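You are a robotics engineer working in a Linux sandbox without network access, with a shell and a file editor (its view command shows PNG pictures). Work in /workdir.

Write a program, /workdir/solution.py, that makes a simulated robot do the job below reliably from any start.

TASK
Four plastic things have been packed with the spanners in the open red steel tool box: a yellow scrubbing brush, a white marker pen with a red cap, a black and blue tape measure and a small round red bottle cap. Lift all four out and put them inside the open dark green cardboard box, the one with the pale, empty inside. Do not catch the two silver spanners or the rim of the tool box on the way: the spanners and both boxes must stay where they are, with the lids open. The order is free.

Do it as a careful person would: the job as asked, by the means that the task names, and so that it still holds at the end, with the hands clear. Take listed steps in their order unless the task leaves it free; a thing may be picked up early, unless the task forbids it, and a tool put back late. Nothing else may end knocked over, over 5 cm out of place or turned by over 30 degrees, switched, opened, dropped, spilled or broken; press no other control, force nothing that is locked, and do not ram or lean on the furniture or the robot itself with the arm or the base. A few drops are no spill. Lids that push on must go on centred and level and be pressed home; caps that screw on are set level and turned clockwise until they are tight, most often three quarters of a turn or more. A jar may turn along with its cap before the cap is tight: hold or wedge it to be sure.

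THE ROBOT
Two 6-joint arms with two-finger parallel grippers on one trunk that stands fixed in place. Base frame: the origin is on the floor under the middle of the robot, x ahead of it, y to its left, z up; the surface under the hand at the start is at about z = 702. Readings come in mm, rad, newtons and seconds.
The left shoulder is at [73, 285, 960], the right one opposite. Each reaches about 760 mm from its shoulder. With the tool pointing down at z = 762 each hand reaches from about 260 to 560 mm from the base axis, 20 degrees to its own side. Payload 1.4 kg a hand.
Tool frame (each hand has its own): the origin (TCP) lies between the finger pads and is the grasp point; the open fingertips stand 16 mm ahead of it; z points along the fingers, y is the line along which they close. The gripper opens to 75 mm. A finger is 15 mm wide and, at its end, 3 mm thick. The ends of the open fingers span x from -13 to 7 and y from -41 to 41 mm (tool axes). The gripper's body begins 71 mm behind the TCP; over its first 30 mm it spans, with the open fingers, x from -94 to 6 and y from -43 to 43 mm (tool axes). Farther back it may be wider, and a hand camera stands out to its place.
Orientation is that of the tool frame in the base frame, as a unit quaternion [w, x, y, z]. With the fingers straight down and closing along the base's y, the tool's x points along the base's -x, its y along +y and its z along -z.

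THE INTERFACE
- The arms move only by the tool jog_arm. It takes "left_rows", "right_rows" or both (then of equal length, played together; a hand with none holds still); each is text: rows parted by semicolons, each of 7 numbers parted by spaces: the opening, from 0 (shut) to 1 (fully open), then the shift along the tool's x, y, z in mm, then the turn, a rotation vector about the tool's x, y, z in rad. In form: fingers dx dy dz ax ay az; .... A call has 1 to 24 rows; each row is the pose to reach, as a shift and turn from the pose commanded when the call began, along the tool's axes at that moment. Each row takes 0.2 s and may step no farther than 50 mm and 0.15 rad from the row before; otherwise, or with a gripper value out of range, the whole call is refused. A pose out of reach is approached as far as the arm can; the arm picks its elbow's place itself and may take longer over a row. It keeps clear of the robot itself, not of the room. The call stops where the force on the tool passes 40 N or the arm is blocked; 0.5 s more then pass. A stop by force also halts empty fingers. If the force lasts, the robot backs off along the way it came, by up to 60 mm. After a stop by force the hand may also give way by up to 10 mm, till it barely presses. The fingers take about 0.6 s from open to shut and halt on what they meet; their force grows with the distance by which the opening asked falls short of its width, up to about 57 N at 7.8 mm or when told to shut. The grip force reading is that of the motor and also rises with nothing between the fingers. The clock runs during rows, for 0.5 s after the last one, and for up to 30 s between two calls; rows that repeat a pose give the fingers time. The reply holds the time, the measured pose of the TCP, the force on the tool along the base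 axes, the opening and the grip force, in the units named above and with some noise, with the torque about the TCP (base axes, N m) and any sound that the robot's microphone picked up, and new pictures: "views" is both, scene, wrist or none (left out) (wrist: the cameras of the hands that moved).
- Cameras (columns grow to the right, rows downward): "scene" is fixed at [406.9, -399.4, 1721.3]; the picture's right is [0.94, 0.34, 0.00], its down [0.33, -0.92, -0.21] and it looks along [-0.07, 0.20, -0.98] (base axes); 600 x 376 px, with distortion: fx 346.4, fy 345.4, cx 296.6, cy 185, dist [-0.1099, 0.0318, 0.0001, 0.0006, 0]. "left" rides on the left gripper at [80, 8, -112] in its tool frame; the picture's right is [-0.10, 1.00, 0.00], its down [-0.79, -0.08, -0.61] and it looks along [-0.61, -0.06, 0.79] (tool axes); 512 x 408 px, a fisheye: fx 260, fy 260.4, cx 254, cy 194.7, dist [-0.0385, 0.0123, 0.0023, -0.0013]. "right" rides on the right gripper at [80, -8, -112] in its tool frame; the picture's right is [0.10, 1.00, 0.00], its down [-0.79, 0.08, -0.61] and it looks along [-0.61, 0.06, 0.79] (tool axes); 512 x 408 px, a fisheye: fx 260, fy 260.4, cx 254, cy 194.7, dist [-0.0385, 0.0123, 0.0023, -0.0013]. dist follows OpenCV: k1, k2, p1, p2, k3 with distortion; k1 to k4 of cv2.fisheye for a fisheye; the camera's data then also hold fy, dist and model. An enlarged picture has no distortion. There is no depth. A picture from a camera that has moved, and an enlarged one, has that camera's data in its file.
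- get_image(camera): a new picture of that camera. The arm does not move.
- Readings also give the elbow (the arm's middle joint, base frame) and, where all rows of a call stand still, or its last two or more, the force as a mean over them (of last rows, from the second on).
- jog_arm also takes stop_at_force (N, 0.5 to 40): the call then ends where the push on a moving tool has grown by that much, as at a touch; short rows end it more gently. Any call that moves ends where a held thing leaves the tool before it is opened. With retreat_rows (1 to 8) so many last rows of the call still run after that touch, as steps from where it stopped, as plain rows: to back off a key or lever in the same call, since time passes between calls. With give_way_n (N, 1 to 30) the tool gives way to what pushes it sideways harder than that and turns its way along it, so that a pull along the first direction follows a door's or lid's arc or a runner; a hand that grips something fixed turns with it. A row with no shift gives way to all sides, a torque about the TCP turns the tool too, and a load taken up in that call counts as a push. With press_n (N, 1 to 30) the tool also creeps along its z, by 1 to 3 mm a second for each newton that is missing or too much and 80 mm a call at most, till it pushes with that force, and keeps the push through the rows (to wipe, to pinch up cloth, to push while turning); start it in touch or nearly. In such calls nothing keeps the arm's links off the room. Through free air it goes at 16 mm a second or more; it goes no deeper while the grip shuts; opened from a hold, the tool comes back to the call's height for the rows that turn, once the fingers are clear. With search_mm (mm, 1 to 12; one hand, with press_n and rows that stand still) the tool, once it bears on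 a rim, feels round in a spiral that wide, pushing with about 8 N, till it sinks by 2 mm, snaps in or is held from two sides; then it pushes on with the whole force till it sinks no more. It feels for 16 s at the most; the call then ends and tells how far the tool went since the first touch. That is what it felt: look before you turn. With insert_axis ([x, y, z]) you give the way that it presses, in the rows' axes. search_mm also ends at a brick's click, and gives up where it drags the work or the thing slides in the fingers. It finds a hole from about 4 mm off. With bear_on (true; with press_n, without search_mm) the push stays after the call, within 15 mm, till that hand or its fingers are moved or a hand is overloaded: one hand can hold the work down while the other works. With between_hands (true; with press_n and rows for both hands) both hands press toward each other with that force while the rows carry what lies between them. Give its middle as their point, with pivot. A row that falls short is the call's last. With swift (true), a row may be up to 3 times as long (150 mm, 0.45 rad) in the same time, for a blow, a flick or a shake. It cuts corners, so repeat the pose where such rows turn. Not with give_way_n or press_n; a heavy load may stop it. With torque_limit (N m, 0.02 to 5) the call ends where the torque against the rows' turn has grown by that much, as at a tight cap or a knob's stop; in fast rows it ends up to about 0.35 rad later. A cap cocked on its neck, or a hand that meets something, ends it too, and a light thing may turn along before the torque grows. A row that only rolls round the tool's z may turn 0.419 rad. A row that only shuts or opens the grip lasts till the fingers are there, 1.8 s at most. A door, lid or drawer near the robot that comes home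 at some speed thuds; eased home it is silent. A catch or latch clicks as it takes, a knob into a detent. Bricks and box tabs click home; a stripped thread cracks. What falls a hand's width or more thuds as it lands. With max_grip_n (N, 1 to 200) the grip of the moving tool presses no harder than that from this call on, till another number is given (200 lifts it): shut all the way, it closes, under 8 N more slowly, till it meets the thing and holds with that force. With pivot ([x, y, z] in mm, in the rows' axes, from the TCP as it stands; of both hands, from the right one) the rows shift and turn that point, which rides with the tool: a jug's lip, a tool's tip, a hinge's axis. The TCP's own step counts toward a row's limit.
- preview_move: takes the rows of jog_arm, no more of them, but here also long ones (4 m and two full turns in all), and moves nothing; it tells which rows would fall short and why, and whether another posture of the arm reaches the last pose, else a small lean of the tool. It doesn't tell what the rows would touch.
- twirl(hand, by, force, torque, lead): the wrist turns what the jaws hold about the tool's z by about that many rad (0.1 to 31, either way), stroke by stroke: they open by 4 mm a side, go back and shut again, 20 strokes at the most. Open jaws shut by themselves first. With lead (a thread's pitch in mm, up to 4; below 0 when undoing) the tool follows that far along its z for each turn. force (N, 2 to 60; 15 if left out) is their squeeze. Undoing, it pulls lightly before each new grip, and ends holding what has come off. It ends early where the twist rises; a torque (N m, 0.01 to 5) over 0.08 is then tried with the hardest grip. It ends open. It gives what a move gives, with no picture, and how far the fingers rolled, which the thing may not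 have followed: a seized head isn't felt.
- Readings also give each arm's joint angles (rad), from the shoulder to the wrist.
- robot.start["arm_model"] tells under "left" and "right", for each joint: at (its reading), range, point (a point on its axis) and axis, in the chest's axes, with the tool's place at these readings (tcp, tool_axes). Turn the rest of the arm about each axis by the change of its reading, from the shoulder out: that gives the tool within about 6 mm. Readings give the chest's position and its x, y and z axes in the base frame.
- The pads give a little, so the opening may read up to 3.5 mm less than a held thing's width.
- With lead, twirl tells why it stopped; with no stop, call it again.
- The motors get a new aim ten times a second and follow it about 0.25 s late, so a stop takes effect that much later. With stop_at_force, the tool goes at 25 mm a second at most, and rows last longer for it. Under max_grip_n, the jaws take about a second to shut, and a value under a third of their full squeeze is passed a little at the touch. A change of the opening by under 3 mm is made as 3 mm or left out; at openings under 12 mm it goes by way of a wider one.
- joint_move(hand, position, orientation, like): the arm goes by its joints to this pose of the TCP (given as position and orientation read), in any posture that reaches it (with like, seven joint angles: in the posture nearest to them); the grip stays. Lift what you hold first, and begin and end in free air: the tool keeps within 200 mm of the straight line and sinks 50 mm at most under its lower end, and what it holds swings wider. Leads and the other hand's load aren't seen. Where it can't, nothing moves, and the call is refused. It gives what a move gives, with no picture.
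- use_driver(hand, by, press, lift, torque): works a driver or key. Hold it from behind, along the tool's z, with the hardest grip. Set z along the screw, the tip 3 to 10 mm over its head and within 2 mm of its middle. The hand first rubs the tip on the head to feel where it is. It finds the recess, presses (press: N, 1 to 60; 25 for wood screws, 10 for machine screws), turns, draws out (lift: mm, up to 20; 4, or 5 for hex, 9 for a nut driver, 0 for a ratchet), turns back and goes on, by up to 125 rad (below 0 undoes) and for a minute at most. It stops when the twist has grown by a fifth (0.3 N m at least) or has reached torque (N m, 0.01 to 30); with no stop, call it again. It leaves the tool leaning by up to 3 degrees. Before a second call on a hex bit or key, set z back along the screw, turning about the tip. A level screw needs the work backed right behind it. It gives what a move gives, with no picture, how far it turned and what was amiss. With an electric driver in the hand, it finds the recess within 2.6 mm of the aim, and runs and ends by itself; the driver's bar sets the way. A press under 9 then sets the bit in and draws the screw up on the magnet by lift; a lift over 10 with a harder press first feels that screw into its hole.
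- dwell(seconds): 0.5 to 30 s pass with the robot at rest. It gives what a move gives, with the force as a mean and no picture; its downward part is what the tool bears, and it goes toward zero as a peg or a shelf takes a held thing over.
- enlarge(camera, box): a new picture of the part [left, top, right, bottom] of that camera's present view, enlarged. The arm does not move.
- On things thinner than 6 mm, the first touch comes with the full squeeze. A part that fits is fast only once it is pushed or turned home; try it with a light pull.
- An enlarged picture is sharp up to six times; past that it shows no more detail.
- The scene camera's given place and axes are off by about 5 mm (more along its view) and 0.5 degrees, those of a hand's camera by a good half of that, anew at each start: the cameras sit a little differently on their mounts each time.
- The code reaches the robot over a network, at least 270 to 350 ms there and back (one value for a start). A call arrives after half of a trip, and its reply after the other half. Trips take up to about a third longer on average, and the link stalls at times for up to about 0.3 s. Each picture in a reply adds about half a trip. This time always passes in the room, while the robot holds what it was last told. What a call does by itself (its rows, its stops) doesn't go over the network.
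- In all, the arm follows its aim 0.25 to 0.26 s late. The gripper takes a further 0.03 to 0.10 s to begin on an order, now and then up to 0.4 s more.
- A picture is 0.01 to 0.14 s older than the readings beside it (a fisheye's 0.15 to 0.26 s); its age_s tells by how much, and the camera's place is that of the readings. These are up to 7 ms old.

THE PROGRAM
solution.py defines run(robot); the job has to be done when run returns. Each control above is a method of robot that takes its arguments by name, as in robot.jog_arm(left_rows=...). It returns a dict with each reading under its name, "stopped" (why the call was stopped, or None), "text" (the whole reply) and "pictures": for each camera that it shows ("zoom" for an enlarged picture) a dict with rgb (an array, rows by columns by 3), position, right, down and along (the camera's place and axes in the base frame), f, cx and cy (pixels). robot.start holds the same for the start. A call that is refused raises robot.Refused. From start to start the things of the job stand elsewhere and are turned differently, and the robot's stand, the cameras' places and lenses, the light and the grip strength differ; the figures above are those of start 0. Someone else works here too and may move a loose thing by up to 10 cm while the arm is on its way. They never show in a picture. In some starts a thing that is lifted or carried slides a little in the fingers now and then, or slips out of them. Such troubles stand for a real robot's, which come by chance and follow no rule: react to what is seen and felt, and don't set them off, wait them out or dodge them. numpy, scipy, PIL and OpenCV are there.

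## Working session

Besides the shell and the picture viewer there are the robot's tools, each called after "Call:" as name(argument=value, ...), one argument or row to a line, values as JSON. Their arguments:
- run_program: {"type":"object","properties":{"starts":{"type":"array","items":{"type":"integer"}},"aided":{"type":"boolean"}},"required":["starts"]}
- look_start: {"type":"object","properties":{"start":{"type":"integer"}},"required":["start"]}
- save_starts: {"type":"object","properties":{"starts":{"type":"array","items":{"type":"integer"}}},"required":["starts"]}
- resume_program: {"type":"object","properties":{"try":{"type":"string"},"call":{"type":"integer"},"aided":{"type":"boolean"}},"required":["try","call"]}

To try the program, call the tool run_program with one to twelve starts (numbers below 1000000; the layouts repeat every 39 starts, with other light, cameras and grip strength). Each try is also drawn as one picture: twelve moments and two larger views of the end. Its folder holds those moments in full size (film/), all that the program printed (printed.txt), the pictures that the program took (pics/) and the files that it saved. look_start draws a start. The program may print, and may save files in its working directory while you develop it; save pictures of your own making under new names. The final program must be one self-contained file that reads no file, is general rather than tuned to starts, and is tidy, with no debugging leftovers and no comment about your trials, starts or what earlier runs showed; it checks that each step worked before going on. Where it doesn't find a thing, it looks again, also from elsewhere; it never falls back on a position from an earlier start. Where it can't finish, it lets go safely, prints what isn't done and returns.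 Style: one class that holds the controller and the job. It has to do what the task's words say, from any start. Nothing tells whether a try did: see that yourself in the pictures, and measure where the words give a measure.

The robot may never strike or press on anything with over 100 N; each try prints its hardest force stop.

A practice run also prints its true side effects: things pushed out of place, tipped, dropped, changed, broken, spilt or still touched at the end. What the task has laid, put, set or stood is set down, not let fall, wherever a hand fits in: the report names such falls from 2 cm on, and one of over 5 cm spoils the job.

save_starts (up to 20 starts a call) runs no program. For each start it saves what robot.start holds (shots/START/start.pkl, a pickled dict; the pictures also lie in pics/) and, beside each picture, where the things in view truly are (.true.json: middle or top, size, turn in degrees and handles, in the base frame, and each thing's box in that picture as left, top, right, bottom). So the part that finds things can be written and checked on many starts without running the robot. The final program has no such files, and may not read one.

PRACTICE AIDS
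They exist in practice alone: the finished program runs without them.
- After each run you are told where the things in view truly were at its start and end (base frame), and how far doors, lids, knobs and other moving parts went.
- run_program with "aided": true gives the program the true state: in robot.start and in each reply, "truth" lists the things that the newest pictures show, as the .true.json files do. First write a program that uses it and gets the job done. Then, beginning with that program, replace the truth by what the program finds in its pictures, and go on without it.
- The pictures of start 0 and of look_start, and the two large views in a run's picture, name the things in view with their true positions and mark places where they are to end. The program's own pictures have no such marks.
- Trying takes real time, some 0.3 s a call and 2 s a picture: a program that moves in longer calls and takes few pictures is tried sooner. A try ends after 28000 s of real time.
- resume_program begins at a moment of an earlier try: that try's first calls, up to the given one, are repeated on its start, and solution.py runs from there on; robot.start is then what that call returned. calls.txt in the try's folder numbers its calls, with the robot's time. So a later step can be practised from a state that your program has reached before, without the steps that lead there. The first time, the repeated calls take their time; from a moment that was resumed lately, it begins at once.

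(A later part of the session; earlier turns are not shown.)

```bash
cd /workdir && sed -n 1,520p solution.py
```

```text
"""Move the four plastic things from the red tool box into the green cardboard box.

The scene camera maps the bench. Each hand picture is matched against that map, which tells where the hand
truly is. Grasps, places and paths are chosen for the room they leave round the arm, and each step is checked.
Units are mm and rad; poses are 4 x 4 matrices in the base frame.
"""
from itertools import chain, product
from types import SimpleNamespace as Record

import cv2
import numpy as np
from scipy.spatial import ConvexHull
from scipy.spatial.transform import Rotation

cv2.ipp.setUseIPP(False)        # OpenCV's own template matching is far quicker on small pictures

DEG = np.pi / 180
BENCH, FLOOR = 702.0, 705.0     # heights of the bench and of the floor of either box
RANDOM = np.random.default_rng(0)


# ---------------------------------------------------------------------------------------------------- poses

def turn(axis, angle):
    angle = np.asarray(angle, float)
    i, j = (axis + 1) % 3, (axis + 2) % 3
    T = np.zeros(angle.shape + (4, 4))
    T[..., axis, axis] = T[..., 3, 3] = 1
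    T[..., i, i] = T[..., j, j] = np.cos(angle)
    T[..., j, i] = np.sin(angle)
    T[..., i, j] = -T[..., j, i]
    return T


def shift(x=0.0, y=0.0, z=0.0):
    T = np.zeros(np.broadcast(x, y, z).shape + (4, 4)) + np.eye(4)
    T[..., 0, 3], T[..., 1, 3], T[..., 2, 3] = x, y, z
    return T


def planar(x, y, yaw, z=0.0):
    return shift(x, y, z) @ turn(2, yaw)


def inverse(T):
    return np.linalg.inv(T)


def apply(T, points):
    return np.asarray(points)[..., :3] @ T[..., :3, :3].swapaxes(-1, -2) + T[..., None, :3, 3]


def twist_of(T):
    return np.r_[T[:3, 3], Rotation.from_matrix(T[:3, :3]).as_rotvec()]


def pose_of(twist):
    T = shift(*twist[:3])
    T[:3, :3] = cv2.Rodrigues(np.array(twist[3:], float))[0]
    return T


def yaw_of(T):
    return np.arctan2(T[..., 1, 0], T[..., 0, 0])


def shift_between(A, B):
    return np.linalg.norm((A - B)[:3, 3])


def grid(*axes):
    return np.array(list(product(*axes)), float).T


# ------------------------------------------------------------------------------------------------- the arms

HANDS = ('right', 'left')
SIDE = {'right': 1, 'left': -1}
LIMITS = np.array([[-2.4, 2.4], [-1.3, 2.0], [0.5, 3.0], [-1.53, 1.53], [0.4, 2.74], [-2.05, 2.05]])
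LEVER = np.array([450.0, 450.0, 350.0, 250.0, 200.0, 130.0])    # how far the hand sweeps per rad of each joint
STIFFNESS = np.array([80.0, 80.0, 80.0, 10.0, 10.0, 10.0])      # N m per rad
STRAIGHT = np.arctan2(60, 245)      # the elbow's angle at full stretch; past it the arm would fold the other way
PARKED = np.array([-1.2, -0.35, 1.75, 1.35, np.pi / 2, 0.0])
DOWN = turn(1, np.pi)
FLANGE = turn(1, np.pi / 2) @ shift(44, 0, 166.3)
FULL_OPENING = 75.0


def other_than(hand):
    return HANDS[hand == 'right']


def link_poses(hand, q):
    """Poses of upper arm, forearm, the two wrist links and the tool."""
    s, q = SIDE[hand], np.moveaxis(np.asarray(q, float), -1, 0)
    upper = shift(60, -300 * s, 960) @ turn(2, s * q[0]) @ shift(20) @ turn(1, q[1])
    fore = upper @ shift(z=264) @ turn(1, q[2] - np.pi / 2)
    wrist = fore @ shift(245, 0, 60) @ turn(1, q[3])
    knuckle = wrist @ shift(74) @ turn(2, s * (np.pi / 2 - q[4]))
    return upper, fore, wrist, knuckle, knuckle @ turn(0, s * q[5]) @ FLANGE


def tool_pose(hand, q):
    return link_poses(hand, q)[-1]


def joints_for(hand, T, least_bend=0.0):
    """Elbow-up joint angles for tool poses; a pose beyond reach is approached until the elbow has the least bend."""
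    s = SIDE[hand]
    W = shift(-60, 300 * s, -960) @ T @ inverse(FLANGE)
    azimuth = np.arctan2(W[..., 1, 3], W[..., 0, 3])
    W = turn(2, -azimuth) @ W
    pitch = np.arctan2(-W[..., 2, 0], W[..., 0, 0])
    out, up = W[..., 0, 3] - 20 - 74 * np.cos(pitch), W[..., 2, 3] + 74 * np.sin(pitch)
    a, b = 264.0, np.hypot(245, 60)
    bend = np.arccos(np.clip((out ** 2 + up ** 2 - a * a - b * b) / (2 * a * b), -1, np.cos(least_bend)))
    shoulder = np.arctan2(out, up) - np.arctan2(b * np.sin(bend), a + b * np.cos(bend))
    elbow = bend + STRAIGHT
    return np.stack([s * azimuth, shoulder, elbow, pitch - shoulder - elbow + np.pi / 2,
                     np.pi / 2 - s * np.arcsin(np.clip(W[..., 1, 0], -1, 1)),
                     s * np.arctan2(-W[..., 1, 2], W[..., 1, 1])], -1)


def sag(hand, q):
    """How far one newton that hangs at the tool pulls each joint off its aim."""
    heights = tool_pose(hand, q + np.vstack([np.zeros(6), 1e-3 * np.eye(6)]))[:, 2, 3]
    return (heights[1:] - heights[0]) / STIFFNESS


def resample(path, step):
    """The same path through joint space, in even steps."""
    path = np.asarray(path, float)
    length = np.r_[0, np.cumsum(np.linalg.norm(np.diff(path, axis=0) * LEVER, axis=1))]
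    at = np.linspace(0, length[-1], int(length[-1] / step) + 2)
    return np.stack([np.interp(at, length, column) for column in path.T], 1)


def beads(radius, *corners, gap=12.0):
    """Balls (x, y, z, radius) strung along a line through the corners."""
    corners = np.array(corners, float)
    points = [corners[:1]] + [np.linspace(a, b, int(np.linalg.norm(b - a) / gap + 1.9))[1:]
                              for a, b in zip(corners[:-1], corners[1:])]
    points = np.vstack(points)
    return np.c_[points, np.full(len(points), radius)]


def hand_balls(hand, opening):
    """Fingertips, rest of the fingers, gripper body and camera as balls in the tool frame."""
    def both(*strings):
        balls = np.vstack(strings) + [0, opening / 2, 0, 0]
        return np.vstack([balls, balls * [1, -1, 1, 1]])
    tips = both(beads(1.5, (4.5, 8, -12), (4.5, 1.5, 14.5), (-4, 1.5, 14.5), (-26, 3, -12), gap=7),
                beads(1.5, (4.5, 1.5, 4), (4.5, 1.5, -8)))
    fingers = both(beads(3, (3, 9, -21), (3, 23, -52), (-91, 23, -53), (-62, 8, -41), (-35, 3, -21)),
                   beads(3, (3, 23, -63), (-91, 23, -63), gap=16), beads(3, (-20, 7, -20), (-22, 17, -42)),
                   beads(3, (3, 3, -22), (3, 3, -52)), beads(3, (-91, 3, -53), (-91, 12, -53)))
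    rail = [(1, -38), (1, 38), (-89, 38), (-89, -38), (1, -38)]
    body = np.vstack([beads(5, *[(x, y, z) for x, y in rail], gap=16) for z in (-68, -81)]
                     + [beads(29, (-44, 0, -95), (-44, 0, -170), gap=15), beads(14, (-83, 0, -86), (-83, 0, -98))])
    y = -8 * SIDE[hand]
    return [tips, fingers, body, np.vstack([beads(7, (-12, 0, -122), (70, y, -122)), [[88, y, -122, 19]]])]


LINK_BALLS = [beads(44, (0, 0, 60), (0, 0, 264), gap=35),
              np.vstack([beads(37, (10, 0, 55), (215, 0, 60), gap=25), [[0, 0, 0, 52]]]),
              np.array([[0, 0, 0, 44], [22, 0, 18, 42], [42, 0, 42, 36]], float),
              np.array([[0, 0, 10, 33], [0, 0, 28, 35], [0, 0, 46, 37]], float)]


# --------------------------------------------------------------------------------------- room between things

FAR = 60.0      # gaps wider than this are all alike


def solid(T, low, high, pad=0.0, tag='', round_=False):
    """A block (or upright cylinder) that spans low to high in the frame T, thickened by pad."""
    low, high = np.array(low, float), np.array(high, float)
    return Record(frame=inverse(T @ shift(*(low + high) / 2)), half=(high - low) / 2, pad=pad, tag=tag, round=round_)


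def gaps(groups, solids):
    """Gap of each group of balls, given as (poses, balls), to each solid: an array of poses x groups x solids."""
    frames = np.array([s.frame for s in solids], np.float32)
    half = np.array([s.half for s in solids], np.float32)
    pad = np.array([s.pad for s in solids], np.float32)
    round_ = np.array([s.round for s in solids])
    result = np.full((len(groups[0][0]), len(groups), len(solids)), FAR, np.float32)
    for g, (poses, balls) in enumerate(groups):
        poses, balls = poses.astype(np.float32), balls.astype(np.float32)
        middle = np.append((balls[:, :3].min(0) + balls[:, :3].max(0)) / 2, np.float32(1))
        span = (np.linalg.norm(balls[:, :3] - middle[:3], axis=1) + balls[:, 3]).max()
        rough = ((poses @ middle) @ frames[:, :3].reshape(-1, 4).T).reshape(len(poses), -1, 3)
        rough = np.maximum(np.abs(rough) - half, 0)
        near = np.argwhere(np.einsum('psi,psi->ps', rough, rough) < (span + pad + FAR) ** 2)
        columns = np.vstack([balls[:, :3].T, np.ones(len(balls), np.float32)])
        for p, s in (near[i:i + 1500].T for i in range(0, len(near), 1500)):
            d = np.abs((frames[s, :3] @ poses[p]).reshape(-1, 4) @ columns).reshape(len(p), 3, -1)
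            discs = round_[s]
            if discs.any():
                d[discs, 0], d[discs, 1] = np.hypot(d[discs, 0], d[discs, 1]), 0
            d -= half[s][:, :, None]
            inside = np.minimum(d.max(1), 0)
            np.maximum(d, 0, out=d)
            distance = np.sqrt(np.einsum('pik,pik->pk', d, d)) + inside - balls[:, 3]
            result[p, g, s] = np.minimum(distance.min(1) - pad[s], FAR)
    return result


def risk(gap, scale=15.0):
    """Cost of a gap: about 1 at the given scale, rising fast below it."""
    floor = scale / 4
    return (scale / np.maximum(gap, floor)) ** 2 - (scale / FAR) ** 2 + 4 * np.maximum(floor - gap, 0)


# ---------------------------------------------------------------------------------- shapes of boxes and things

STEEL_HALF, STEEL_RIM = (192.5, 121.5), 778.0
STEEL_LID = shift(0, 124, STEEL_RIM) @ turn(0, -100 * DEG)      # the lid lies along -y of this frame
CARD_HALF, CARD_RIM = (111.0, 76.0), 773.0
CARD_LID = shift(0, 76, 775) @ turn(0, -150 * DEG)


def walls(T, half, low, high, thick, tag, middle=0.0):
    x, y = half
    T = T @ shift(y=middle)
    return [solid(T, (*a, low), (*b, high), tag=tag) for a, b in (
        ((-x, -y), (thick[0] - x, y)), ((x - thick[0], -y), (x, y)),
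        ((-x, -y), (x, thick[1] - y)), ((-x, y - thick[1]), (x, y)))]


def steel_solids(T):
    lid = T @ STEEL_LID
    return (walls(T, STEEL_HALF, BENCH, STEEL_RIM, (4, 4), 'steel')
            + walls(lid, (194, 124), 0, 26, (5, 5), 'steel', -123)
            + [solid(lid, (-194, -247, 22), (194, 1, 27), tag='steel'),
               solid(lid, (-75, -140, 27), (75, -105, 65), tag='steel')]
            + [solid(lid, (x - 22, -257, 0), (x + 22, -247, 24), tag='steel') for x in (-140, 140)]
            + [solid(T, (x - 16, -135, 740), (x + 16, -122, 795), tag='steel') for x in (-140, 140)])


def card_solids(T):
    lid = T @ CARD_LID
    ears = [lid @ shift(s * 111, -153) @ turn(2, s * 15 * DEG) @ shift(s * 23) for s in (-1, 1)]
    return (walls(T, CARD_HALF, BENCH, CARD_RIM, (5, 2), 'card')
            + [solid(lid, (-112, -154, -1), (112, 0, 2), tag='card lid'),
               solid(lid, (-112, -155, -66), (112, -152, 0), tag='card lid')]
            + [solid(ear, (-23, -3, -62), (23, 3, -8), tag='card lid') for ear in ears])


TRUNK = [solid(shift(), (-60, -415, 825), (172, 415, 893), tag='trunk'),
         solid(shift(), (-35, -35, 893), (35, 35, 1700), tag='trunk', round_=True)]


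def arm_solids(hand, q):
    upper, fore, _, _, tool = link_poses(hand, q)
    return [solid(upper, (0, 0, 0), (0, 0, 264), 50), solid(fore, (0, 0, 50), (265, 0, 50), 50),
            solid(tool, (-85, -50, -250), (0, 50, 0), 20), solid(tool, (0, 0, -122), (90, 0, -122), 25)]


def hand_solids(tool, opening):
    """What the hand hides from its own camera."""
    solids = [solid(tool, (-94, -66, -200), (7, 66, -58))]
    for side, (z0, z1, back, thick) in product((-1, 1), (
            (4, 16, -14, 5), (-8, 4, -23, 8), (-20, -8, -34, 12), (-32, -20, -50, 16), (-45, -32, -70, 21),
            (-60, -45, -94, 27))):
        y = sorted((side * (opening / 2 - 1), side * (opening / 2 + thick)))
        solids.append(solid(tool, (back, y[0], z0), (7, y[1], z1)))
    return solids


def loop(a, b, count=16):
    angle = np.arange(count) * 2 * np.pi / count
    return np.c_[a * np.cos(angle), b * np.sin(angle)]


def prism(outline, axis, *levels):
    """The outline repeated at these levels along the axis."""
    return np.vstack([np.insert(np.asarray(outline, float), axis, level, 1) for level in levels])


def rim(*corners):
    return beads(0, *[(x, y, 0) for x, y in corners + corners[:1]], gap=15)[:-1, :2]


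def hold(point, axis, width, rolls=(0,), cost=0.0, skews=(0,), flat=True, drop=0):
    """Where the pads go, along which line they close, and by how much the tool may be rolled or skewed off it.
    drop: where the open fingers barely fit round the thing, from how high they should come straight down on it."""
    return Record(point=np.array([point], float), axis=np.array(axis, float), width=width, rolls=rolls, cost=cost,
                  skews=skews, flat=flat, drop=drop)


def spanner(length, head):
    x = length / 2 - head / 2
    return Record(parts=[(1, prism(rim((-x, -5), (x, -5), (x, 5), (-x, 5)), 2, 2, 5)),
                         (0.4, prism(loop(head * 0.35, head * 0.35, 8) - [x + head * 0.15, 0], 2, 0, 7)),
                         (0.6, prism(loop(head / 2, head / 2, 8) + [x, 0], 2, 0, 7))],
                  clues=('white',), rests=[shift()], blocks=[(0,), (1,), (2,)])


BRUSH_BLOCK = rim((-81, -17), (-75, -23), (45, -31.5), (58, -26), (78, -8), (81.5, 0), (78, 8), (58, 26), (45, 31.5),
                  (-75, 23), (-81, 17))
BRUSH_HANDLE = loop(13, 9.5, 8) + [0, 74]
BRUSH_UNDERSIDE = prism([(-76, -21), (-76, 21), (62, 29), (62, -29)], 2, 23)
TAPE_SIDE = rim((-35, 0), (35, 0), (36, 30), (31, 48), (24, 61), (13, 65), (0, 66), (-13, 64), (-24, 56), (-32, 44),
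                (-36, 28))
TAPE_CLIP = np.array([(-11, 15, 16), (-11, 15, 62), (11, 15, 62), (11, 15, 16)], float)
LYING = [turn(0, 90 * DEG), turn(0, -90 * DEG)]

# parts: convex pieces, each with a tone for each clue; blocks: which parts share a collision block;
# rests: ways to lie still, upright first; topple: the weight of a fit in another of them; force: the squeeze;
# leans: by how much the hand may lean sideways as it lets go; leeway: the gap credited to the thing as it is
# set down, as it slips past what it brushes
SHAPES = {
    'tape measure': Record(
        clues=('dark',), parts=[(1, prism(TAPE_SIDE, 1, -15, 15)), (0, TAPE_CLIP), (0, TAPE_CLIP * [-1, -1, 1])],
        blocks=[(0,)], rests=[shift()] + LYING, topple=0.85, force=45, weight=1.5, leans=(), leeway=4,
        holds=[hold((x, 0, 45), (0, 1, 0), 32, (-8, 0, 8), abs(x) / 25, (-24, -12, 0, 12, 24)) for x in (-13, 0, 13)]
        + [hold((0, 0, 33), (0, 0, 1), 67, cost=1), hold((-1, 0, 34), (1, 0, 0), 68, cost=9, drop=32)]),
    'marker pen': Record(
        clues=('white', 'red'),
        parts=[((1, 0), prism(loop(8.4, 8.4, 8), 0, *np.linspace(-60, 18, 6))),
               ((0, 1), prism(loop(9.2, 9.2, 8), 0, *np.linspace(20, 67.5, 4))),
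               ((0, 1), prism(loop(7.5, 7.5, 8), 0, -67.5, -61))],
        blocks=[(0, 1, 2)], rests=[shift()], force=30, weight=0.2, leans=(-26, -13, 13, 26), leeway=3,
        holds=[hold((x, 0, 0), (0, 1, 0), 16.5, (-12, -6, 0, 6, 12), abs(x) / 30, (-12, 0, 12), False)
               for x in (-45, -25, -3, 35)]),
    'bottle cap': Record(
        clues=('red',), parts=[(1, prism(loop(20, 20), 2, -11, 11))],
        blocks=[(0,)], rests=[shift(), LYING[0]], topple=0.7, force=18, weight=0.1, leans=(-20, -10, 10, 20), leeway=5,
        holds=[hold((0, 0, 0), (np.cos(a), np.sin(a), 0), 40, (-8, 0, 8)) for a in np.arange(12) * 15 * DEG]
        + [hold((0, 0, 0), (0, 0, 1), 22)]),
    'brush': Record(
        clues=('yellow',),
        parts=[(0, prism(BRUSH_BLOCK * 0.9, 2, 0, 12)), (1, prism(BRUSH_BLOCK, 2, 24, 35)),
               (1, prism(BRUSH_HANDLE, 0, *np.linspace(-52, 35, 5))),
               (1, np.vstack([prism(loop(9, 12, 6) - [63, 0], 2, 36, 68), prism(BRUSH_HANDLE, 0, -52)])),
               (1, np.vstack([prism(loop(9, 12, 6) + [50, 0], 2, 36, 64), prism(BRUSH_HANDLE, 0, 35)])),
               (0, BRUSH_UNDERSIDE)],
        blocks=[(0, 1), (2,), (3,), (4,)],
        rests=[shift()] + [turn(0, side * 100 * DEG) @ turn(2, side * 4 * DEG) for side in (1, -1)],
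        topple=1.0, force=50, weight=1.0, leans=(), leeway=1,
        holds=[hold((3, 0, 73), (0, 1, 0), 26, (-45, -33, -22, -11, 0, 11, 22, 33, 45), 0, (-10, 0, 10), False),
               hold((0, 0, 74), (0, 0, 1), 20, (-30, -15, 0, 15, 30), 1, flat=False)]
        + [hold((-3, y, 19), (0, 0, 1), 37, (-30, -20, -10, 0, 10, 20, 30), 1) for y in (-18, 18)]),
    'long spanner': spanner(174, 30),
    'short spanner': spanner(141, 23),
    'bottle': Record(
        clues=('ruddy', 'dark'),
        parts=[((0.5, 0), prism(loop(36, 36), 2, 0, 100)),
               ((1, 0), np.vstack([prism(loop(36, 36), 2, 100, 135), prism(loop(18, 18), 2, 172)])),
               ((0, 2), prism(loop(19, 19), 2, 174, 194))], blocks=[(0, 1, 2)]),
}
TO_MOVE = ('marker pen', 'tape measure', 'bottle cap', 'brush')     # the tall brush would bar the way if it came sooner
SPANNERS = ('long spanner', 'short spanner')
TO_FIND = ('brush', 'tape measure', 'marker pen', 'bottle cap') + SPANNERS
ROUND, LONG = ('bottle cap', 'bottle'), ('marker pen', 'brush')


def corners_of(name):
    return np.vstack([points for _, points in SHAPES[name].parts])


def balls_of(name, T):
    points = apply(T, corners_of(name))
    return np.c_[points, np.ones(len(points))]


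def filling_of(name):
    """Balls on and inside the thing, so that it can't straddle another unnoticed."""
    points = np.vstack([part + np.array(inward) * (part.mean(0) - part) for _, part in SHAPES[name].parts
                        for inward in (0, (0, 1, 0), (0.5, 0, 0.5), (0.2, 0.5, 0))])
    points = np.unique(points.round(), axis=0)
    return np.c_[points, np.ones(len(points))]


def thing_solids(name, T, tag=None):
    shape = SHAPES[name]
    clouds = [np.vstack([shape.parts[i][1] for i in block]) for block in shape.blocks]
    return [solid(T, c.min(0), c.max(0), tag=tag or name, round_=name in ROUND) for c in clouds]


def level_of(name, T):
    return apply(T, corners_of(name))[..., 2].min(-1)


def set_down(name, T, level):
    """The poses T, raised or lowered until the thing rests on that level."""
    return shift(z=level - level_of(name, T)) @ T


def settled(name, T):
    """The pose in which the thing comes to rest if it is let go at T."""
    rest = max(SHAPES[name].rests, key=lambda rest: rest[2] @ T[2])
    return set_down(name, planar(*T[:2, 3], yaw_of(T) - yaw_of(rest)) @ rest, level_of(name, T))


def attitude_of(T):
    """The way a thing lies, apart from its place and heading."""
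    return inverse(planar(*T[:2, 3], yaw_of(T), T[2, 3])) @ T


# ------------------------------------------------------------------------------------------------- pictures

DAYLIGHT = np.array([0.03, 0, -0.06])       # the tint of bench and floor for which the clues are laid out


def balance_of(picture):
    """Gains that take a camera's colour cast off, told from the greyish surfaces that fill most of its picture."""
    rgb = np.float32(picture['rgb'][::3, ::3]).reshape(-1, 3)
    rgb = rgb[(rgb.min(1) > 30) & (rgb.max(1) < 250)]
    tints, usual = np.log(rgb / rgb[:, 1:2]), np.zeros(3)
    for reach in (0.45, 0.15):
        usual = np.median(np.vstack([usual, tints[np.abs(tints - usual).max(1) < reach]]), axis=0)
    return np.float32(np.exp(DAYLIGHT - usual))


def view_of(picture, balance=1):
    pose = shift(*picture['position'])
    pose[:3, :3] = Rotation.from_matrix(np.transpose([picture[k] for k in ('right', 'down', 'along')])).as_matrix()
    return Record(rgb=np.float32(picture['rgb']) * balance, pose=pose, lens=picture)


def pixels(view, points):
    """Where the points show in the picture; those that the lens can't see come out far off it."""
    x, y, z = np.moveaxis((points - view.pose[:3, 3]) @ view.pose[:3, :3], -1, 0)
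    lens, k = view.lens, view.lens.get('dist')
    radius = np.hypot(x, y) + 1e-9
    angle = np.arctan2(radius, z)
    if lens.get('model') == 'fisheye':
        scale = angle * np.polyval([*k[::-1], 1], angle ** 2) / radius
        u, v = x * scale, y * scale
    else:
        u, v = x / np.maximum(z, 1), y / np.maximum(z, 1)
        if k is not None:
            r2 = u * u + v * v
            scale = np.polyval([k[4], k[1], k[0], 1], r2) + 2 * k[2] * v + 2 * k[3] * u
            u, v = u * scale + k[3] * r2, v * scale + k[2] * r2
    uv = np.stack([lens['cx'] + lens['f'] * u, lens['cy'] + lens.get('fy', lens['f']) * v], -1)
    return np.where(angle[..., None] < 1.03, uv, -99).astype(np.float32)


def framed(view, uv, margin=2):
    return ((uv > margin) & (uv < np.array(view.lens['rgb'].shape[1::-1]) - 1 - margin)).all(-1)


def lookup(image, uv):
    return cv2.remap(image, np.asarray(uv, np.float32), None, cv2.INTER_LINEAR)


def blur(image, sigma):
    return cv2.GaussianBlur(image, (0, 0), sigma)


def hidden(eye, points, solids, margin=0.0):
    """Which of the points lie behind or in a solid, seen from the eye."""
    rays = (points - eye).reshape(-1, 3).T.astype(np.float32)
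    result = np.zeros(rays.shape[1], bool)
    for s in solids:
        start, half = apply(s.frame, [eye]).T.astype(np.float32), np.float32(s.half + s.pad + margin)[:, None]
        if (np.abs(start) < half).all():
            continue
        rate = 1 / (s.frame[:3, :3].astype(np.float32) @ rays + 1e-6)
        a, b = (-half - start) * rate, (half - start) * rate
        result |= np.maximum(np.minimum(a, b).max(0), 0) < np.minimum(np.maximum(a, b).min(0), 1)
    return result.reshape(points.shape[:-1])


def in_sight(view, points, solids):
    return framed(view, pixels(view, points)) & ~hidden(view.pose[:3, 3], points, solids)


def climb(score, guesses, spread, rounds=12, count=96):
    """Random search from the guesses with shrinking steps: the best parameters and their score."""
    guesses = np.atleast_2d(np.array(guesses, float))
    values = score(guesses)
    for i in range(rounds):
        best = np.argsort(-values)[:max(12 - i, 3)]
        trials = guesses[np.resize(best, count)] + RANDOM.normal(size=(count, len(spread))) * spread * 0.75 ** i
        guesses, values = np.vstack([guesses[best], trials]), np.r_[values[best], score(trials)]
    return guesses[values.argmax()], values.max()


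def sheet_of(view, frame, half, step, blockers=(), pale=False):
    """The picture as it falls on the plane z = 0 of the frame, and which of it is in plain sight.
    pale: the ground there is bench or cardboard rather than red paint."""
    x, y = np.meshgrid(np.arange(-half[0], half[0], step), np.arange(-half[1], half[1], step))
    points = apply(frame, np.stack([x, y, 0 * x], -1))
    eye, uv = view.pose[:3, 3], pixels(view, points)
    shrink = step * view.lens['f'] / np.linalg.norm(eye - frame[:3, 3])
    seen = framed(view, uv) & (lookup(view.rgb, uv).max(-1) > 3)
    covered = np.float32(hidden(eye, points[::2, ::2], blockers, 1.5))
    seen &= cv2.resize(covered, x.shape[::-1]) < 0.3
    return Record(rgb=lookup(blur(view.rgb, max(0.4 * shrink, 0.5)), uv), seen=np.float32(seen), points=points,
                  frame=frame, half=np.array(half), step=step, eye=apply(inverse(frame), [eye])[0], clues={},
                  pale=pale, light=np.log(np.percentile(view.rgb[::4, ::4, 0], 90) + 4))


def onto(sheet, poses, points):
    """Where the points of a model fall on the sheet, as columns and rows."""
    p = apply(inverse(sheet.frame) @ poses, points) - sheet.eye
    return (sheet.eye[:2] + p[..., :2] * sheet.eye[2] / np.maximum(-p[..., 2:], 12) + sheet.half) / sheet.step


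# ----------------------------------------------------------------------- clues: what each pixel looks like

def local_mean(sheet, image, reach):
    return blur(image * sheet.seen, reach / sheet.step) / (blur(sheet.seen, reach / sheet.step) + 1e-4)


def clue(sheet, kind):
    """From -1 to 1 for each pixel of the sheet: does it look like this kind of surface? 0 where it is hidden."""
    def usual(image, percent):
        return np.percentile(image[sheet.seen >= sheet.seen.max()][::7], percent)

    if kind not in sheet.clues:
        r, g, b = np.moveaxis(np.log(sheet.rgb + 4), -1, 0)
        if kind == 'ruddy' or kind == 'red' and sheet.pale:
            value = (r - g - 0.27) * 6
        elif kind == 'relief':
            value = (g - local_mean(sheet, g, 2.5 * sheet.step + 2)) * 8
```

```bash
cd /workdir && sed -n 521,1000p solution.py
```

```text
        elif kind == 'crease':
            value = (blur(g, 0.6) - blur(g, 1.6)) * 25
        elif kind == 'plain':
            grain = np.abs(g - local_mean(sheet, g, 1.2 * sheet.step))
            value = np.minimum(1 - local_mean(sheet, np.minimum(grain / (usual(grain, 50) + 1e-4), 3), 4),
                               np.minimum((0.3 - np.abs(r - b)) * 8, (g - usual(g, 50) + 0.8) * 3))
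        elif kind == 'yellow':
            value = (g - b - 0.6 * (r - g) - 0.3) * 6
        elif kind == 'white':
            value = np.minimum(np.minimum(0.36 - r + g, 0.4 - g + b) * 6, (g - usual(r, 50) + 0.4) * 5)
            if sheet.pale:
                warmth = blur(r - b, 1)
                value = np.minimum(value, 15 * (usual(warmth, 40) - warmth) + 3 * (g - local_mean(sheet, g, 15)) - 0.6)
        elif kind == 'dark':
            gloom = usual(r, 70) - r
            if sheet.pale:      # shadows there are warmer than black plastic
                gloom = sheet.light - r - 0.52 - 4 * np.clip(r - b - usual(r - b, 40), -0.07, 0.1)
            grey = 0.38 - r + g + 0.8 * (b - g) + 0.45 * np.clip(gloom - 0.7, 0, 1)
            value = np.maximum(np.minimum(grey * 6, (gloom - 0.35) * 5), (b - r - 0.15) * 5)
        else:       # red plastic is a cooler and brighter red than the paint of the tool box
            tint, pink = 0.6 * (r - g) + b - g, 0.12 * (r - g) + b - g
            glow = np.clip(r - local_mean(sheet, r, 30), -0.3, 0.6)
            value = 18 * (tint - max(usual(tint, 80), 0.2)) - 1.7 + 2.2 * glow + 9 * np.maximum(glow - 0.25, 0)
            highlight = np.minimum(30 * (pink - usual(pink, 75) - 0.045), 10 * glow - 1)
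            value = np.minimum(np.maximum(value, highlight), (r - g - 0.27) * 6)
        sheet.clues[kind] = np.float32(np.clip(value, -1, 1)) * sheet.seen
    return sheet.clues[kind]


# -------------------------------------------------------------------------------- fitting models to a sheet

def paint(shape, spots, corner, size):
    """The model's tones on a canvas. A part with four corners is a face that shows from one side only."""
    canvas = np.zeros((size[1], size[0], len(shape.clues)), np.float32)
    spots, first = np.int32((spots - corner) * 16), 0
    for tone, points in shape.parts:
        spot, first = spots[first:first + len(points)], first + len(points)
        if len(spot) > 4 or cv2.contourArea(spot, True) > 0:
            cv2.fillConvexPoly(canvas, cv2.convexHull(spot), tone, shift=4)
    return canvas


def scorer(sheet, shape):
    """A function that tells for each pose how well the model's tones agree with the clues (in square mm)."""
    clues = np.dstack([clue(sheet, kind) for kind in shape.clues])
    corners, size = np.vstack([points for _, points in shape.parts]), np.array(sheet.seen.shape[::-1])

    def score(poses):
        spots = onto(sheet, poses, corners)
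        low, high = np.clip(spots.min(1), 0, size - 1).astype(int), np.clip(spots.max(1) + 2, 1, size).astype(int)
        return sheet.step ** 2 * np.array([np.vdot(paint(shape, s, a, b - a), clues[a[1]:b[1], a[0]:b[0]])
                                           for s, a, b in zip(spots, low, high)])
    return score


def search(sheet, shape, rest, yaw_step, cell, reach):
    """Poses (x, y, yaw in the sheet's frame) worth trying for the model, which stands at rest in that frame."""
    clues = np.dstack([clue(sheet, kind) for kind in shape.clues])
    corners = np.vstack([points for _, points in shape.parts])
    n, pad = int(cell / sheet.step / 2), int(reach / sheet.step)
    padded = np.pad(clues, ((pad, pad + 2 * n), (pad, pad + 2 * n), (0, 0)))
    found = []
    for row, column in product(*[range(n, size + n - 1, 2 * n) for size in sheet.seen.shape]):
        window = padded[row - n:row + n + 2 * pad, column - n:column + n + 2 * pad]
        if (window > 0).sum() < 10:
            continue
        middle = np.array([column, row])
        for yaw in np.arange(0, 360, yaw_step) * DEG:
            T = sheet.frame @ planar(*(middle * sheet.step - sheet.half), yaw) @ rest
            spots = onto(sheet, T, corners)
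            low = np.clip(spots.min(0) - middle, -pad, pad - 2).astype(int) + pad
            high = np.clip(spots.max(0) - middle + 2, 1 - pad, pad).astype(int) + pad
            canvas = paint(shape, spots, middle - pad + low, high - low)
            part = window[low[1]:high[1] + 2 * n, low[0]:high[0] + 2 * n]
            _, value, _, at = cv2.minMaxLoc(cv2.matchTemplate(part, canvas, cv2.TM_CCORR))
            found.append((value, *((middle - n + at) * sheet.step - sheet.half), yaw))
    return np.array(sorted(found, reverse=True)[:600]).reshape(-1, 4)[:, 1:]


def slide(sheet, shape, T, spread, guesses=((0, 0, 0),), rest=np.eye(4), rounds=10):
    """The best fitting pose that a level shift and turn of T gives, and its score."""
    score = scorer(sheet, shape)
    size = np.abs(np.vstack([points for _, points in shape.parts])[:, :2]).max()
    level = planar(*T[:2, 3], yaw_of(sheet.frame), T[2, 3])

    def poses(p):
        return level @ planar(*p.T) @ inverse(level) @ T @ rest

    best, value = climb(lambda p: score(poses(p)), guesses, spread * np.array([1, 1, 1.3 / size]), rounds, 48)
    return poses(best), value


def face(T, tone, back, x, y):
    """A flat face that looks along the z of T, and its other side."""
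    corners = apply(T, [(x[0], y[0], 0), (x[1], y[0], 0), (x[1], y[1], 0), (x[0], y[1], 0)])
    return [(tone, corners)] + ([(back, corners[::-1])] if back else [])


def block(T, low, high):
    return apply(T, grid(*zip(low, high)).T)


def judge(sheet, shape, T):
    """Which share of the model is in sight, and how well its worst clue and all its clues agree there (-1 to 1)."""
    spots = onto(sheet, T, np.vstack([points for _, points in shape.parts]))
    low = np.clip(spots.min(0), -1000, 1000)
    whole = np.abs(paint(shape, spots, low, np.clip(spots.max(0) - low + 2, 1, 1000).astype(int))).sum((0, 1))
    canvas = paint(shape, spots, 0, sheet.seen.shape[::-1])
    shown = (np.abs(canvas) * sheet.seen[..., None]).sum((0, 1))
    agreed = np.array([np.vdot(canvas[..., i], clue(sheet, kind)) for i, kind in enumerate(shape.clues)])
    return shown.sum() / (whole.sum() + 1), (agreed / (shown + 1)).min(), agreed.sum() / (shown.sum() + 1)


def coarser(sheet, factor, kinds):
    def shrink(a):
        return cv2.resize(a, None, fx=1 / factor, fy=1 / factor, interpolation=cv2.INTER_AREA)
    return Record(**{**vars(sheet), 'step': sheet.step * factor, 'seen': shrink(sheet.seen),
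                     'half': sheet.half - sheet.step * (factor - 1) / 2,
                     'clues': {kind: shrink(clue(sheet, kind)) for kind in kinds}})


def best_fit(sheet, name, rest):
    """The pose at which the thing, lying as at rest, fits the sheet best, and its score."""
    shape, upright = SHAPES[name], name in ROUND and rest[2, 2] > 0.9
    rough = coarser(sheet, max(int(3.5 / sheet.step), 1), shape.clues)
    rest = shift(z=-sheet.frame[2, 3]) @ rest
    guesses = search(rough, shape, rest, 360 if upright else 15, max(sheet.eye[2] / 4, 70), 150)[:40]
    return slide(sheet, shape, slide(sheet, shape, sheet.frame, 3, guesses, rest)[0], 2) if len(guesses) else (None, 0)


def hunt(sheet, name, level, odds):
    """Where the thing lies on that level; None if it doesn't show. odds: how likely it is to have toppled."""
    shape, found = SHAPES[name], [(0, 0, None)]
    length, *others = np.ptp(corners_of(name), axis=0)
    around = shift(*np.array([[0.5, -0.5, 0, 0], [0, 0, 0.6, -0.6]]) * [[length], [max(others)]])
    for i, rest in enumerate(shape.rests):
        T, value = best_fit(sheet, name, set_down(name, rest, level))
        if value > 0:
            shown, worst, agreed = judge(sheet, shape, T)
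            plan = planar(*T[:2, 3], yaw_of(T))
            beside = scorer(sheet, shape)(plan @ around @ inverse(plan) @ T)
            if worst > 0.3 and shown * agreed > 0.33 and beside.max() < 0.7 * value:
                found.append((value * (odds * shape.topple if i else 1), i, T))
    return max(found)[2]


def recheck(view, name, T, blockers, pale):
    """The thing's pose T as the view bears it out or puts it right, and how well they agree (1 if it is hidden)."""
    shape, corners = SHAPES[name], apply(T, corners_of(name))
    middle = (corners.min(0) + corners.max(0)) / 2
    sheet = sheet_of(view, shift(*middle), np.ptp(corners[:, :2], axis=0) / 2 + 60, 1.0, blockers, pale)
    shown, _, before = judge(sheet, shape, T)
    if shown < 0.45 or sheet.eye[2] < 30:
        return T, 1.0
    fitted = slide(sheet, shape, T, 3)[0]
    agreed = judge(sheet, shape, fitted)[2]
    if agreed > max(before + 0.12, 0.45):
        return fitted, agreed
    return T, -1.0 if agreed > before + 0.3 else max(agreed, before)     # far better, yet poor: it lies farther off


def shell(half, rim, thick, inner, floor, outer):
    """An open box as seen from above: its inner walls, its floor and those outer walls that face the eye."""
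    (x, y), (dx, dy) = half, thick
    return (face(shift(z=rim), inner, None, (-x, x), (-y, y))
            + face(shift(z=FLOOR), floor, None, (dx - x, x - dx), (dy - y, y - dy))
            + [part for i, (a, b) in enumerate(((x, y), (y, x)) * 2) for part in
               face(turn(2, i * np.pi / 2) @ shift(y=-b) @ turn(0, np.pi / 2), outer, None, (-a, a), (BENCH, rim))])


def strip(tone, T, low, high):
    return [(tone, block(T, low, high))]


# ------------------------------------------------------------------------------- matching a view to the map

def matches(old, new, size, reach):
    """Points of the ground on the old sheet, and where the same pattern lies on the new one."""
    def pattern(sheet):
        red = np.log(sheet.rgb[..., 0] + 10)
        return np.clip(local_mean(sheet, red, 0.7 * sheet.step) - local_mean(sheet, red, 4 * sheet.step),
                       -0.15, 0.15) * sheet.seen
    a, b = pattern(old), np.pad(pattern(new), reach)
    usable = cv2.blur(old.seen * new.seen, (2 * size + 1,) * 2, borderType=cv2.BORDER_CONSTANT) > 0.6
    usable[:size] = usable[-size:] = usable[:, :size] = usable[:, -size:] = False
    places, pairs = np.argwhere(usable[::5, ::5]) * 5, []
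    for y, x in places[RANDOM.permutation(len(places))[:500]]:
        fit = cv2.matchTemplate(b[y - size:y + size + 2 * reach + 1, x - size:x + size + 2 * reach + 1],
                                a[y - size:y + size + 1, x - size:x + size + 1], cv2.TM_CCOEFF_NORMED)
        _, top, _, (i, j) = cv2.minMaxLoc(fit)
        if top > 0.5 and 0 < i < 2 * reach and 0 < j < 2 * reach:
            before, after = fit[[j, j - 1], [i - 1, i]], fit[[j, j + 1], [i + 1, i]]
            offset = np.array([i, j]) - reach + 0.5 * (after - before) / (2 * top - after - before + 1e-6)
            pairs.append((old.points[y, x], old.points[y, x] + old.frame[:3, :2] @ offset * old.step))
    return np.array(pairs).reshape(-1, 2, 3).transpose(1, 0, 2)


# ---------------------------------------------------------------------------------------------- fitting edges

def edges(*lines, gap=5.0):
    """Points along the lines, each paired with a point a little farther on."""
    strings = [beads(0, *line, gap=gap)[:, :3] for line in lines]
    return np.stack([np.vstack([s[:-1] for s in strings]), np.vstack([s[1:] for s in strings])])


def oblong(x, y, z):
    return [(-x, -y, z), (x, -y, z), (x, y, z), (-x, y, z), (-x, -y, z)]


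def trace(view, model, T, blockers, spread):
    """The pose near T at which the model's edges lie on edges of the picture, and the share that does.
    spread: how far to look along x, y, z and in turn (as a shift at the model's rim)."""
    model = model[:, in_sight(view, apply(T, model.mean(0) * [0.96, 0.96, 1]), blockers)]
    if model.shape[1] < 12:
        return T, 0.0
    shade = blur(np.log(view.rgb + 12), 0.8)
    gy, gx = np.gradient(shade, axis=(0, 1))
    tensor = np.dstack([(a * b).mean(-1) for a, b in ((gx, gx), (gx, gy), (gy, gy))])
    scale = view.lens['f'] / np.linalg.norm(apply(T, model[0]) - view.pose[:3, 3], axis=1).mean()
    spread = np.array(spread) / [1, 1, 1, np.abs(model[..., :2]).max()]
    x, y = np.moveaxis(np.diff(pixels(view, apply(T, model.swapaxes(0, 1))), axis=1)[:, 0], -1, 0)
    across = np.stack([y * y, -2 * x * y, x * x], -1) / (x * x + y * y + 1e-6)[:, None]

    def poses(p):
        return T @ planar(p[..., 0], p[..., 1], p[..., 3], p[..., 2])

    def strength(p):
        energy = lookup(smooth, pixels(view, apply(poses(p), model.mean(0))))
        crossing = (energy * across).sum(-1)
        lead = np.sqrt(np.maximum(crossing, 0)) - np.sqrt(np.maximum(energy[..., 0] + energy[..., 2] - crossing, 0))
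        return lead / (np.abs(lead) + 0.025)

    best = RANDOM.uniform(-1, 1, (400, 4)) * spread
    for width in (0.25, 0.1):
        smooth = blur(tensor, max(width * spread[0] * scale, 1))
        best = climb(lambda p: strength(p).mean(1), best, spread * 1.5 * width, 10)[0]
    return poses(best), (strength(best[None]) > 0.2).mean()


TAPE_FACE = edges([(-34, -35, 0), (34, -35, 0), (35, -5, 0), (31, 13, 0), (24, 24, 0), (13, 30, 0), (0, 32, 0),
                   (-13, 30, 0), (-24, 23, 0), (-31, 11, 0), (-34, -5, 0), (-34, -35, 0)], gap=4)


def trace_flat_tape(view, T, blockers):
    """On its side the tape measure is nearly round, and only the edges of its upper face tell its heading."""
    top = planar(*(T @ shift(z=35))[:2, 3], yaw_of(T) + np.pi * (T[2, 1] > 0), T[2, 3] + 15)
    fits = [trace(view, TAPE_FACE, top @ turn(2, yaw * DEG), blockers, (7, 7, 0, 14)) for yaw in range(0, 360, 45)]
    return max(fits, key=lambda fit: fit[1])[0] @ shift(0, -35, -15) @ LYING[1]


FINGER_LINES = ([(6, 37.5, 16), (6, 40.3, 16), (6, 43.1, 0), (6, 45.5, -12), (6, 53.2, -30), (6, 61.2, -49.5),
                 (6, 61.2, -62.5), (-40, 61.2, -62.5)], [(-37.9, 37.5, -32), (-25.3, 37.5, -12), (-8.6, 37.5, 12)])
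FINGER_EDGES = edges(*[np.array(line) * [1, side, 1] for line in FINGER_LINES for side in (-1, 1)], gap=3)
GREEN = (-1.5, 0, 0)

# Each box: tones to find it by, edges to fit it by, and how coarse and how wide the search for it is
BOXES = {
    'steel': Record(
        half=STEEL_HALF, solids=steel_solids, clues=('ruddy', 'relief'), coarse=4, reach=520,
        parts=(shell(STEEL_HALF, STEEL_RIM, (2, 2), (1, -1), (1, 0), (1, -1))
               + strip((1, -1), STEEL_LID, (-194, -247, 0), (194, -2, 26))
               + strip((-1, 3), shift(), (-185, 122.5, 777), (185, 125.5, 779))),
        edges=edges(oblong(191.5, 120.5, STEEL_RIM), oblong(190, 119, FLOOR + 1), gap=8),
        frame=block(shift(), (-215, -145, BENCH), (215, 145, STEEL_RIM))),
    'card': Record(
        half=CARD_HALF, solids=card_solids, clues=('relief', 'plain', 'crease'), coarse=2, reach=330,
        parts=(shell(CARD_HALF, CARD_RIM, (4, 1.5), (-0.7, 0.1, 0), (0, 0.2, 0), GREEN)
               + [part for low, high in (((-111, -76), (111, -75)), ((-111, 75), (111, 76)),
                                         ((-111, -76), (-109, 76)), ((109, -76), (111, 76)))
                  for part in strip((-0.7, 0, -2), shift(), (*low, CARD_RIM - 1), (*high, CARD_RIM))]
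               + face(CARD_LID @ turn(1, np.pi), (0.7, 0.2, 0), GREEN, (-111, 111), (-153, -1))
               + face(CARD_LID @ shift(y=-153) @ turn(0, np.pi / 2), GREEN, (0, 0, 0), (-145, 145), (-64, 0))),
        edges=edges(oblong(110.5, 75.5, CARD_RIM), oblong(105.5, 73, FLOOR + 1),
                    apply(CARD_LID, [(-111, 0, -1.5), (-111, -153, -1.5), (111, -153, -1.5), (111, 0, -1.5)])),
        frame=block(shift(), (-150, -115, BENCH), (150, 220, CARD_RIM))),
}


def bench_sheet(scene, blockers, level=CARD_RIM):
    """All of the bench that the arms can reach."""
    return sheet_of(scene, shift(560, -80, level), (460, 690), 3.0, blockers)


def box_guesses(box, *sheets):
    """Poses at which the box may stand, the likeliest first. The first sheet places it unless it shows little."""
    frame, found = sheets[0].frame, []
    rest = shift(z=-frame[2, 3])
    guesses = search(coarser(sheets[0], box.coarse, box.clues), box, rest, 8, 230, box.reach)
    while len(guesses) and len(found) < 24:
        near = np.vstack([guesses[0], guesses[0] + RANDOM.normal(size=(200, 3)) * [16, 16, 3 * DEG]])
        poses, votes = zip(*[slide(sheet, box, frame, 5, near, rest, 8) for sheet in sheets])
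        found.append((sum(votes), poses[np.argmax([4 * votes[0], *votes[1:]])]))
        outlines = apply(frame @ planar(*guesses.T) @ rest, box.frame)
        guesses = guesses[np.linalg.norm(outlines - outlines[0], axis=-1).max(-1) > 70]
    for _, T in sorted(found, key=lambda pair: -pair[0])[:8]:
        yield T


# -------------------------------------------------------------------------------------------------- the job

FRICTION = np.array([3, 10, 4, 4, 5, 6]) / 1000     # how far each joint trails its aim, in rad
ARM_DOUBT = np.r_[np.array([1.5, 1.2, 1.2, 2.5, 2.5, 3]) * DEG, 10, 10, 4]
NUDGE = 4.0         # gap credited to things in the green box, where a nudge does no harm
SLIDE = 10.0        # how far a carried thing may slide down in the fingers unnoticed
HOVER = 7.0         # height over a thing's top from which the fingertips press down to drag it
PRESS = 11.0        # how far below the top they are then aimed; the soft arm makes a few newtons of it
AWKWARD = 17        # the cost of a grasp beyond which it is worth shifting the thing first
RASH = 26           # the cost beyond which a shift is not worth its risk; each try at the thing adds 2
CLASH = 100         # the cost of planning one thing where it bars the way for another


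class Job:
    """The controller and the job. A step that goes wrong raises RuntimeError, and the job takes stock anew."""

    def __init__(self, robot):
        self.robot, self.reading = robot, robot.start
        self.boxes, self.things, self.berths, self.charts, self.arms = {}, {}, {}, {}, {}
        self.bottles, self.first_scene, self.alarms, self.misses = [], None, [], []
        self.tries, self.shifts, self.odds = dict.fromkeys(TO_MOVE, 0), dict.fromkeys(TO_MOVE, 0), {}
        self.balance = {camera: balance_of(picture) for camera, picture in robot.start['pictures'].items()}
        for hand in HANDS:
            mount = inverse(self.read_pose(hand)) @ view_of(robot.start['pictures'][hand]).pose
            self.arms[hand] = Record(
                aim=self.read_joints(hand), sense=np.zeros(6), grip=1.0, mount=mount, drift=0.2,
                fitted=False, error=np.zeros(9), doubt=np.diag(ARM_DOUBT ** 2), seen_at=None, held=None)

    # ------------------------------------------------------------------------------------- where the arms are

    def read_pose(self, hand):
        T = shift(*self.reading[hand + '_position'])
        T[:3, :3] = Rotation.from_quat(np.roll(self.reading[hand + '_orientation'], -1)).as_matrix()
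        return T

    def read_joints(self, hand):
        return joints_for(hand, self.read_pose(hand))

    def tool(self, hand, error=None):
        """The tool's true pose: the readings, put right by six joint offsets and a shift."""
        error = self.arms[hand].error if error is None else error
        return shift(*error[6:]) @ tool_pose(hand, self.read_joints(hand) + error[:6])

    def joints(self, hand):
        return joints_for(hand, self.tool(hand))

    def as_read(self, hand, q):
        """What the readings say at these true joint angles."""
        error = self.arms[hand].error
        return joints_for(hand, shift(*-error[6:]) @ tool_pose(hand, q)) - error[:6]

    def opening(self, hand):
        return self.reading[hand + '_opening']

    # ------------------------------------------------------------------------------------------------ moving

    def jog(self, hand, aims, **options):
        """One call that takes the commanded pose through these joint angles."""
        arm, aims = self.arms[hand], joints_for(hand, tool_pose(hand, aims), least_bend=0.25)
        steps = inverse(tool_pose(hand, arm.aim)) @ tool_pose(hand, aims)
        rows = '; '.join(' '.join(f'{value:.5f}' for value in (arm.grip, *twist_of(T))) for T in steps)
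        self.reading = self.robot.jog_arm(**{hand + '_rows': rows}, **options)
        arm.aim = aims[-1]
        shortfall = [why for key, why in self.reading.items() if 'out of reach' in key]
        if self.reading['stopped'] or shortfall:
            arm.aim, arm.drift = self.read_joints(hand), 1.0
            raise RuntimeError(f'the {hand} arm was stopped: {self.reading["stopped"] or shortfall[0]}')

    def lead(self, hand, q):
        """How far the aim has to lead these joint angles, against friction and the load's weight."""
        arm = self.arms[hand]
        return FRICTION * arm.sense + (SHAPES[arm.held.name].weight * sag(hand, q) if arm.held else 0)

    def rows_along(self, hand, path, room, speed):
        """Readings to pass through, one for each row: short steps where it is tight, and a rest at the end."""
        path = resample(path, 3)
        stride = speed if room is None else np.clip(0.8 * room(path).min(1), 7, speed)[1:]
        path = self.as_read(hand, path)
        tools = tool_pose(hand, path)
        moves = np.array([twist_of(T) for T in inverse(tools[:-1]) @ tools[1:]])
        sweep = np.max([np.linalg.norm(moves[:, :3], axis=1), np.linalg.norm(moves[:, 3:], axis=1) * 300,
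                        np.abs(np.diff(path, axis=0) * LEVER).max(1) / 2], axis=0)
        clock = np.r_[0, np.cumsum(sweep / stride)]
        ticks = np.linspace(0, clock[-1], int(clock[-1]) + 2)
        ticks = np.r_[ticks[1:-1], ticks[-1] - 0.3 * ticks[1], ticks[-1], ticks[-1]]
        return np.stack([np.interp(ticks, clock, column) for column in path.T], 1)

    def follow(self, hand, path, room=None, speed=40.0, look=False):
        """Move along a path of true joint angles. With look, the last reply holds the hand's picture."""
        arm, before = self.arms[hand], self.read_joints(hand)
        rows = self.rows_along(hand, path, room, speed)
        trim = arm.aim - before - self.lead(hand, before)
        parts = np.array_split(rows, (len(rows) + 23) // 24)
        for part in parts:
            aims, travel = [], 0.0
            for q in part:
                step, before = q - before, q
                travel += np.linalg.norm(step * LEVER)
                arm.sense = np.clip(arm.sense + np.where(np.abs(step) * LEVER > 0.25, step / 0.0015, 0), -1, 1)
                trim = trim * np.exp(-np.linalg.norm(step * LEVER) / 40)
                aims.append(q + self.lead(hand, q) + trim)
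            views = {'views': 'wrist'} if look and part is parts[-1] else {}
            self.jog(hand, self.ease_in(hand, np.array(aims)), **views)
            off = (tool_pose(hand, before) - self.read_pose(hand))[:3, 3]
            if np.linalg.norm(off) > 30:
                raise RuntimeError(f'the {hand} arm is {np.linalg.norm(off):.0f} mm off its path')
            if travel > 80:     # after a stop the commanded pose is known only roughly, and is learnt anew
                arm.aim = arm.aim - arm.drift * (before - self.read_joints(hand))
                arm.drift = max(arm.drift / (1 + arm.drift), 0.05)

    def ease_in(self, hand, aims):
        """Shorten any row that would be too long a step from the one before."""
        before = self.arms[hand].aim
        for aim in aims:
            step = twist_of(inverse(tool_pose(hand, before)) @ tool_pose(hand, aim))
            excess = max(np.linalg.norm(step[:3]) / 47, np.linalg.norm(step[3:]) / 0.14, 1)
            aim[:] = before = before + (aim - before) / excess
        return aims

    def settle(self, hand, q, tolerance):
        """Correct what friction and sag have left, until the fingertips are at their goal or meet something."""
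        before = np.inf
        for _ in range(3):
            miss = np.linalg.norm((self.tool(hand) - tool_pose(hand, q))[:3, 3])
            if miss < tolerance or miss > 0.8 * before:
                break
            before = miss
            self.follow(hand, [self.joints(hand), q], speed=8)

    def relieve(self, hand):
        """Stop pressing on whatever is in the way."""
        self.jog(hand, self.ease_in(hand, np.linspace(self.arms[hand].aim, self.read_joints(hand), 4)[1:]))

    def set_grip(self, hand, opening, **options):
        self.arms[hand].grip = float(np.clip(opening / FULL_OPENING, 0, 1))
        self.jog(hand, self.arms[hand].aim[None], **options)

    def go(self, hand, q, target=None, look=False):
        room = self.room_now(hand, target)
        self.follow(hand, self.path_to(hand, q, room), room, look=look)

    def glide(self, hand, tools, room):
        """Take the tool slowly through these poses, as far as there is room."""
        path = joints_for(hand, tools)
        gap = room(path).min(1)
        free = np.cumprod((gap > min(gap[0] - 2, 6)) & (self.slack(hand, path) > 0)).sum()
        self.follow(hand, path[:max(free, 2)], speed=10)

    def approach(self, hand, path, place, look, target=None):
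        """Follow the path into a place, with stops from which the hand's camera can tell where the hand is.
        At each, look(picture) gives the goal anew. The last stretch is left to the caller."""
        located, room = False, self.room_now(hand, target)
        for distance in (170, 90, 35):
            path = resample(path, 3)
            steps = np.linalg.norm(np.diff(tool_pose(hand, path)[:, :3, 3], axis=0), axis=1)
            stop, tight = np.searchsorted(np.cumsum(steps), steps.sum() - np.array([distance, 90])) + 1
            if distance > 90 and (stop == 1 or room(path[stop:tight + 1]).min() > 18):
                continue
            stop = next((i for i in range(stop, 5 * located, -3) if self.has_sight(hand, path[i], place)), None)
            if stop is None:
                continue
            self.follow(hand, path[:stop + 1], room, look=True)
            picture, path = self.reading['pictures'][hand], path[stop:]
            if self.locate(hand, picture, place):
                located, goal = True, look(picture)
                room = self.room_now(hand, target)
                path = self.bend(hand, path, goal, room)
            elif not located:
                raise RuntimeError(f'the {hand} hand does not see what it should in front of it')
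        return path, room

    def park(self, hand, target=None):
        if np.abs(self.read_joints(hand) - PARKED).max() > 0.25:
            self.go(hand, PARKED, target)

    # ------------------------------------------------------------------------------------------ room to move

    def surroundings(self, hand, without=()):
        """Everything that this arm must keep off, as solids."""
        level = FLOOR if len(self.boxes) == 2 else 910      # keep high until the bench has been mapped
        solids = [solid(shift(), (-2000, -2000, 0), (2000, 2000, level), tag='floor')] + TRUNK
        for name, T in self.boxes.items():
```

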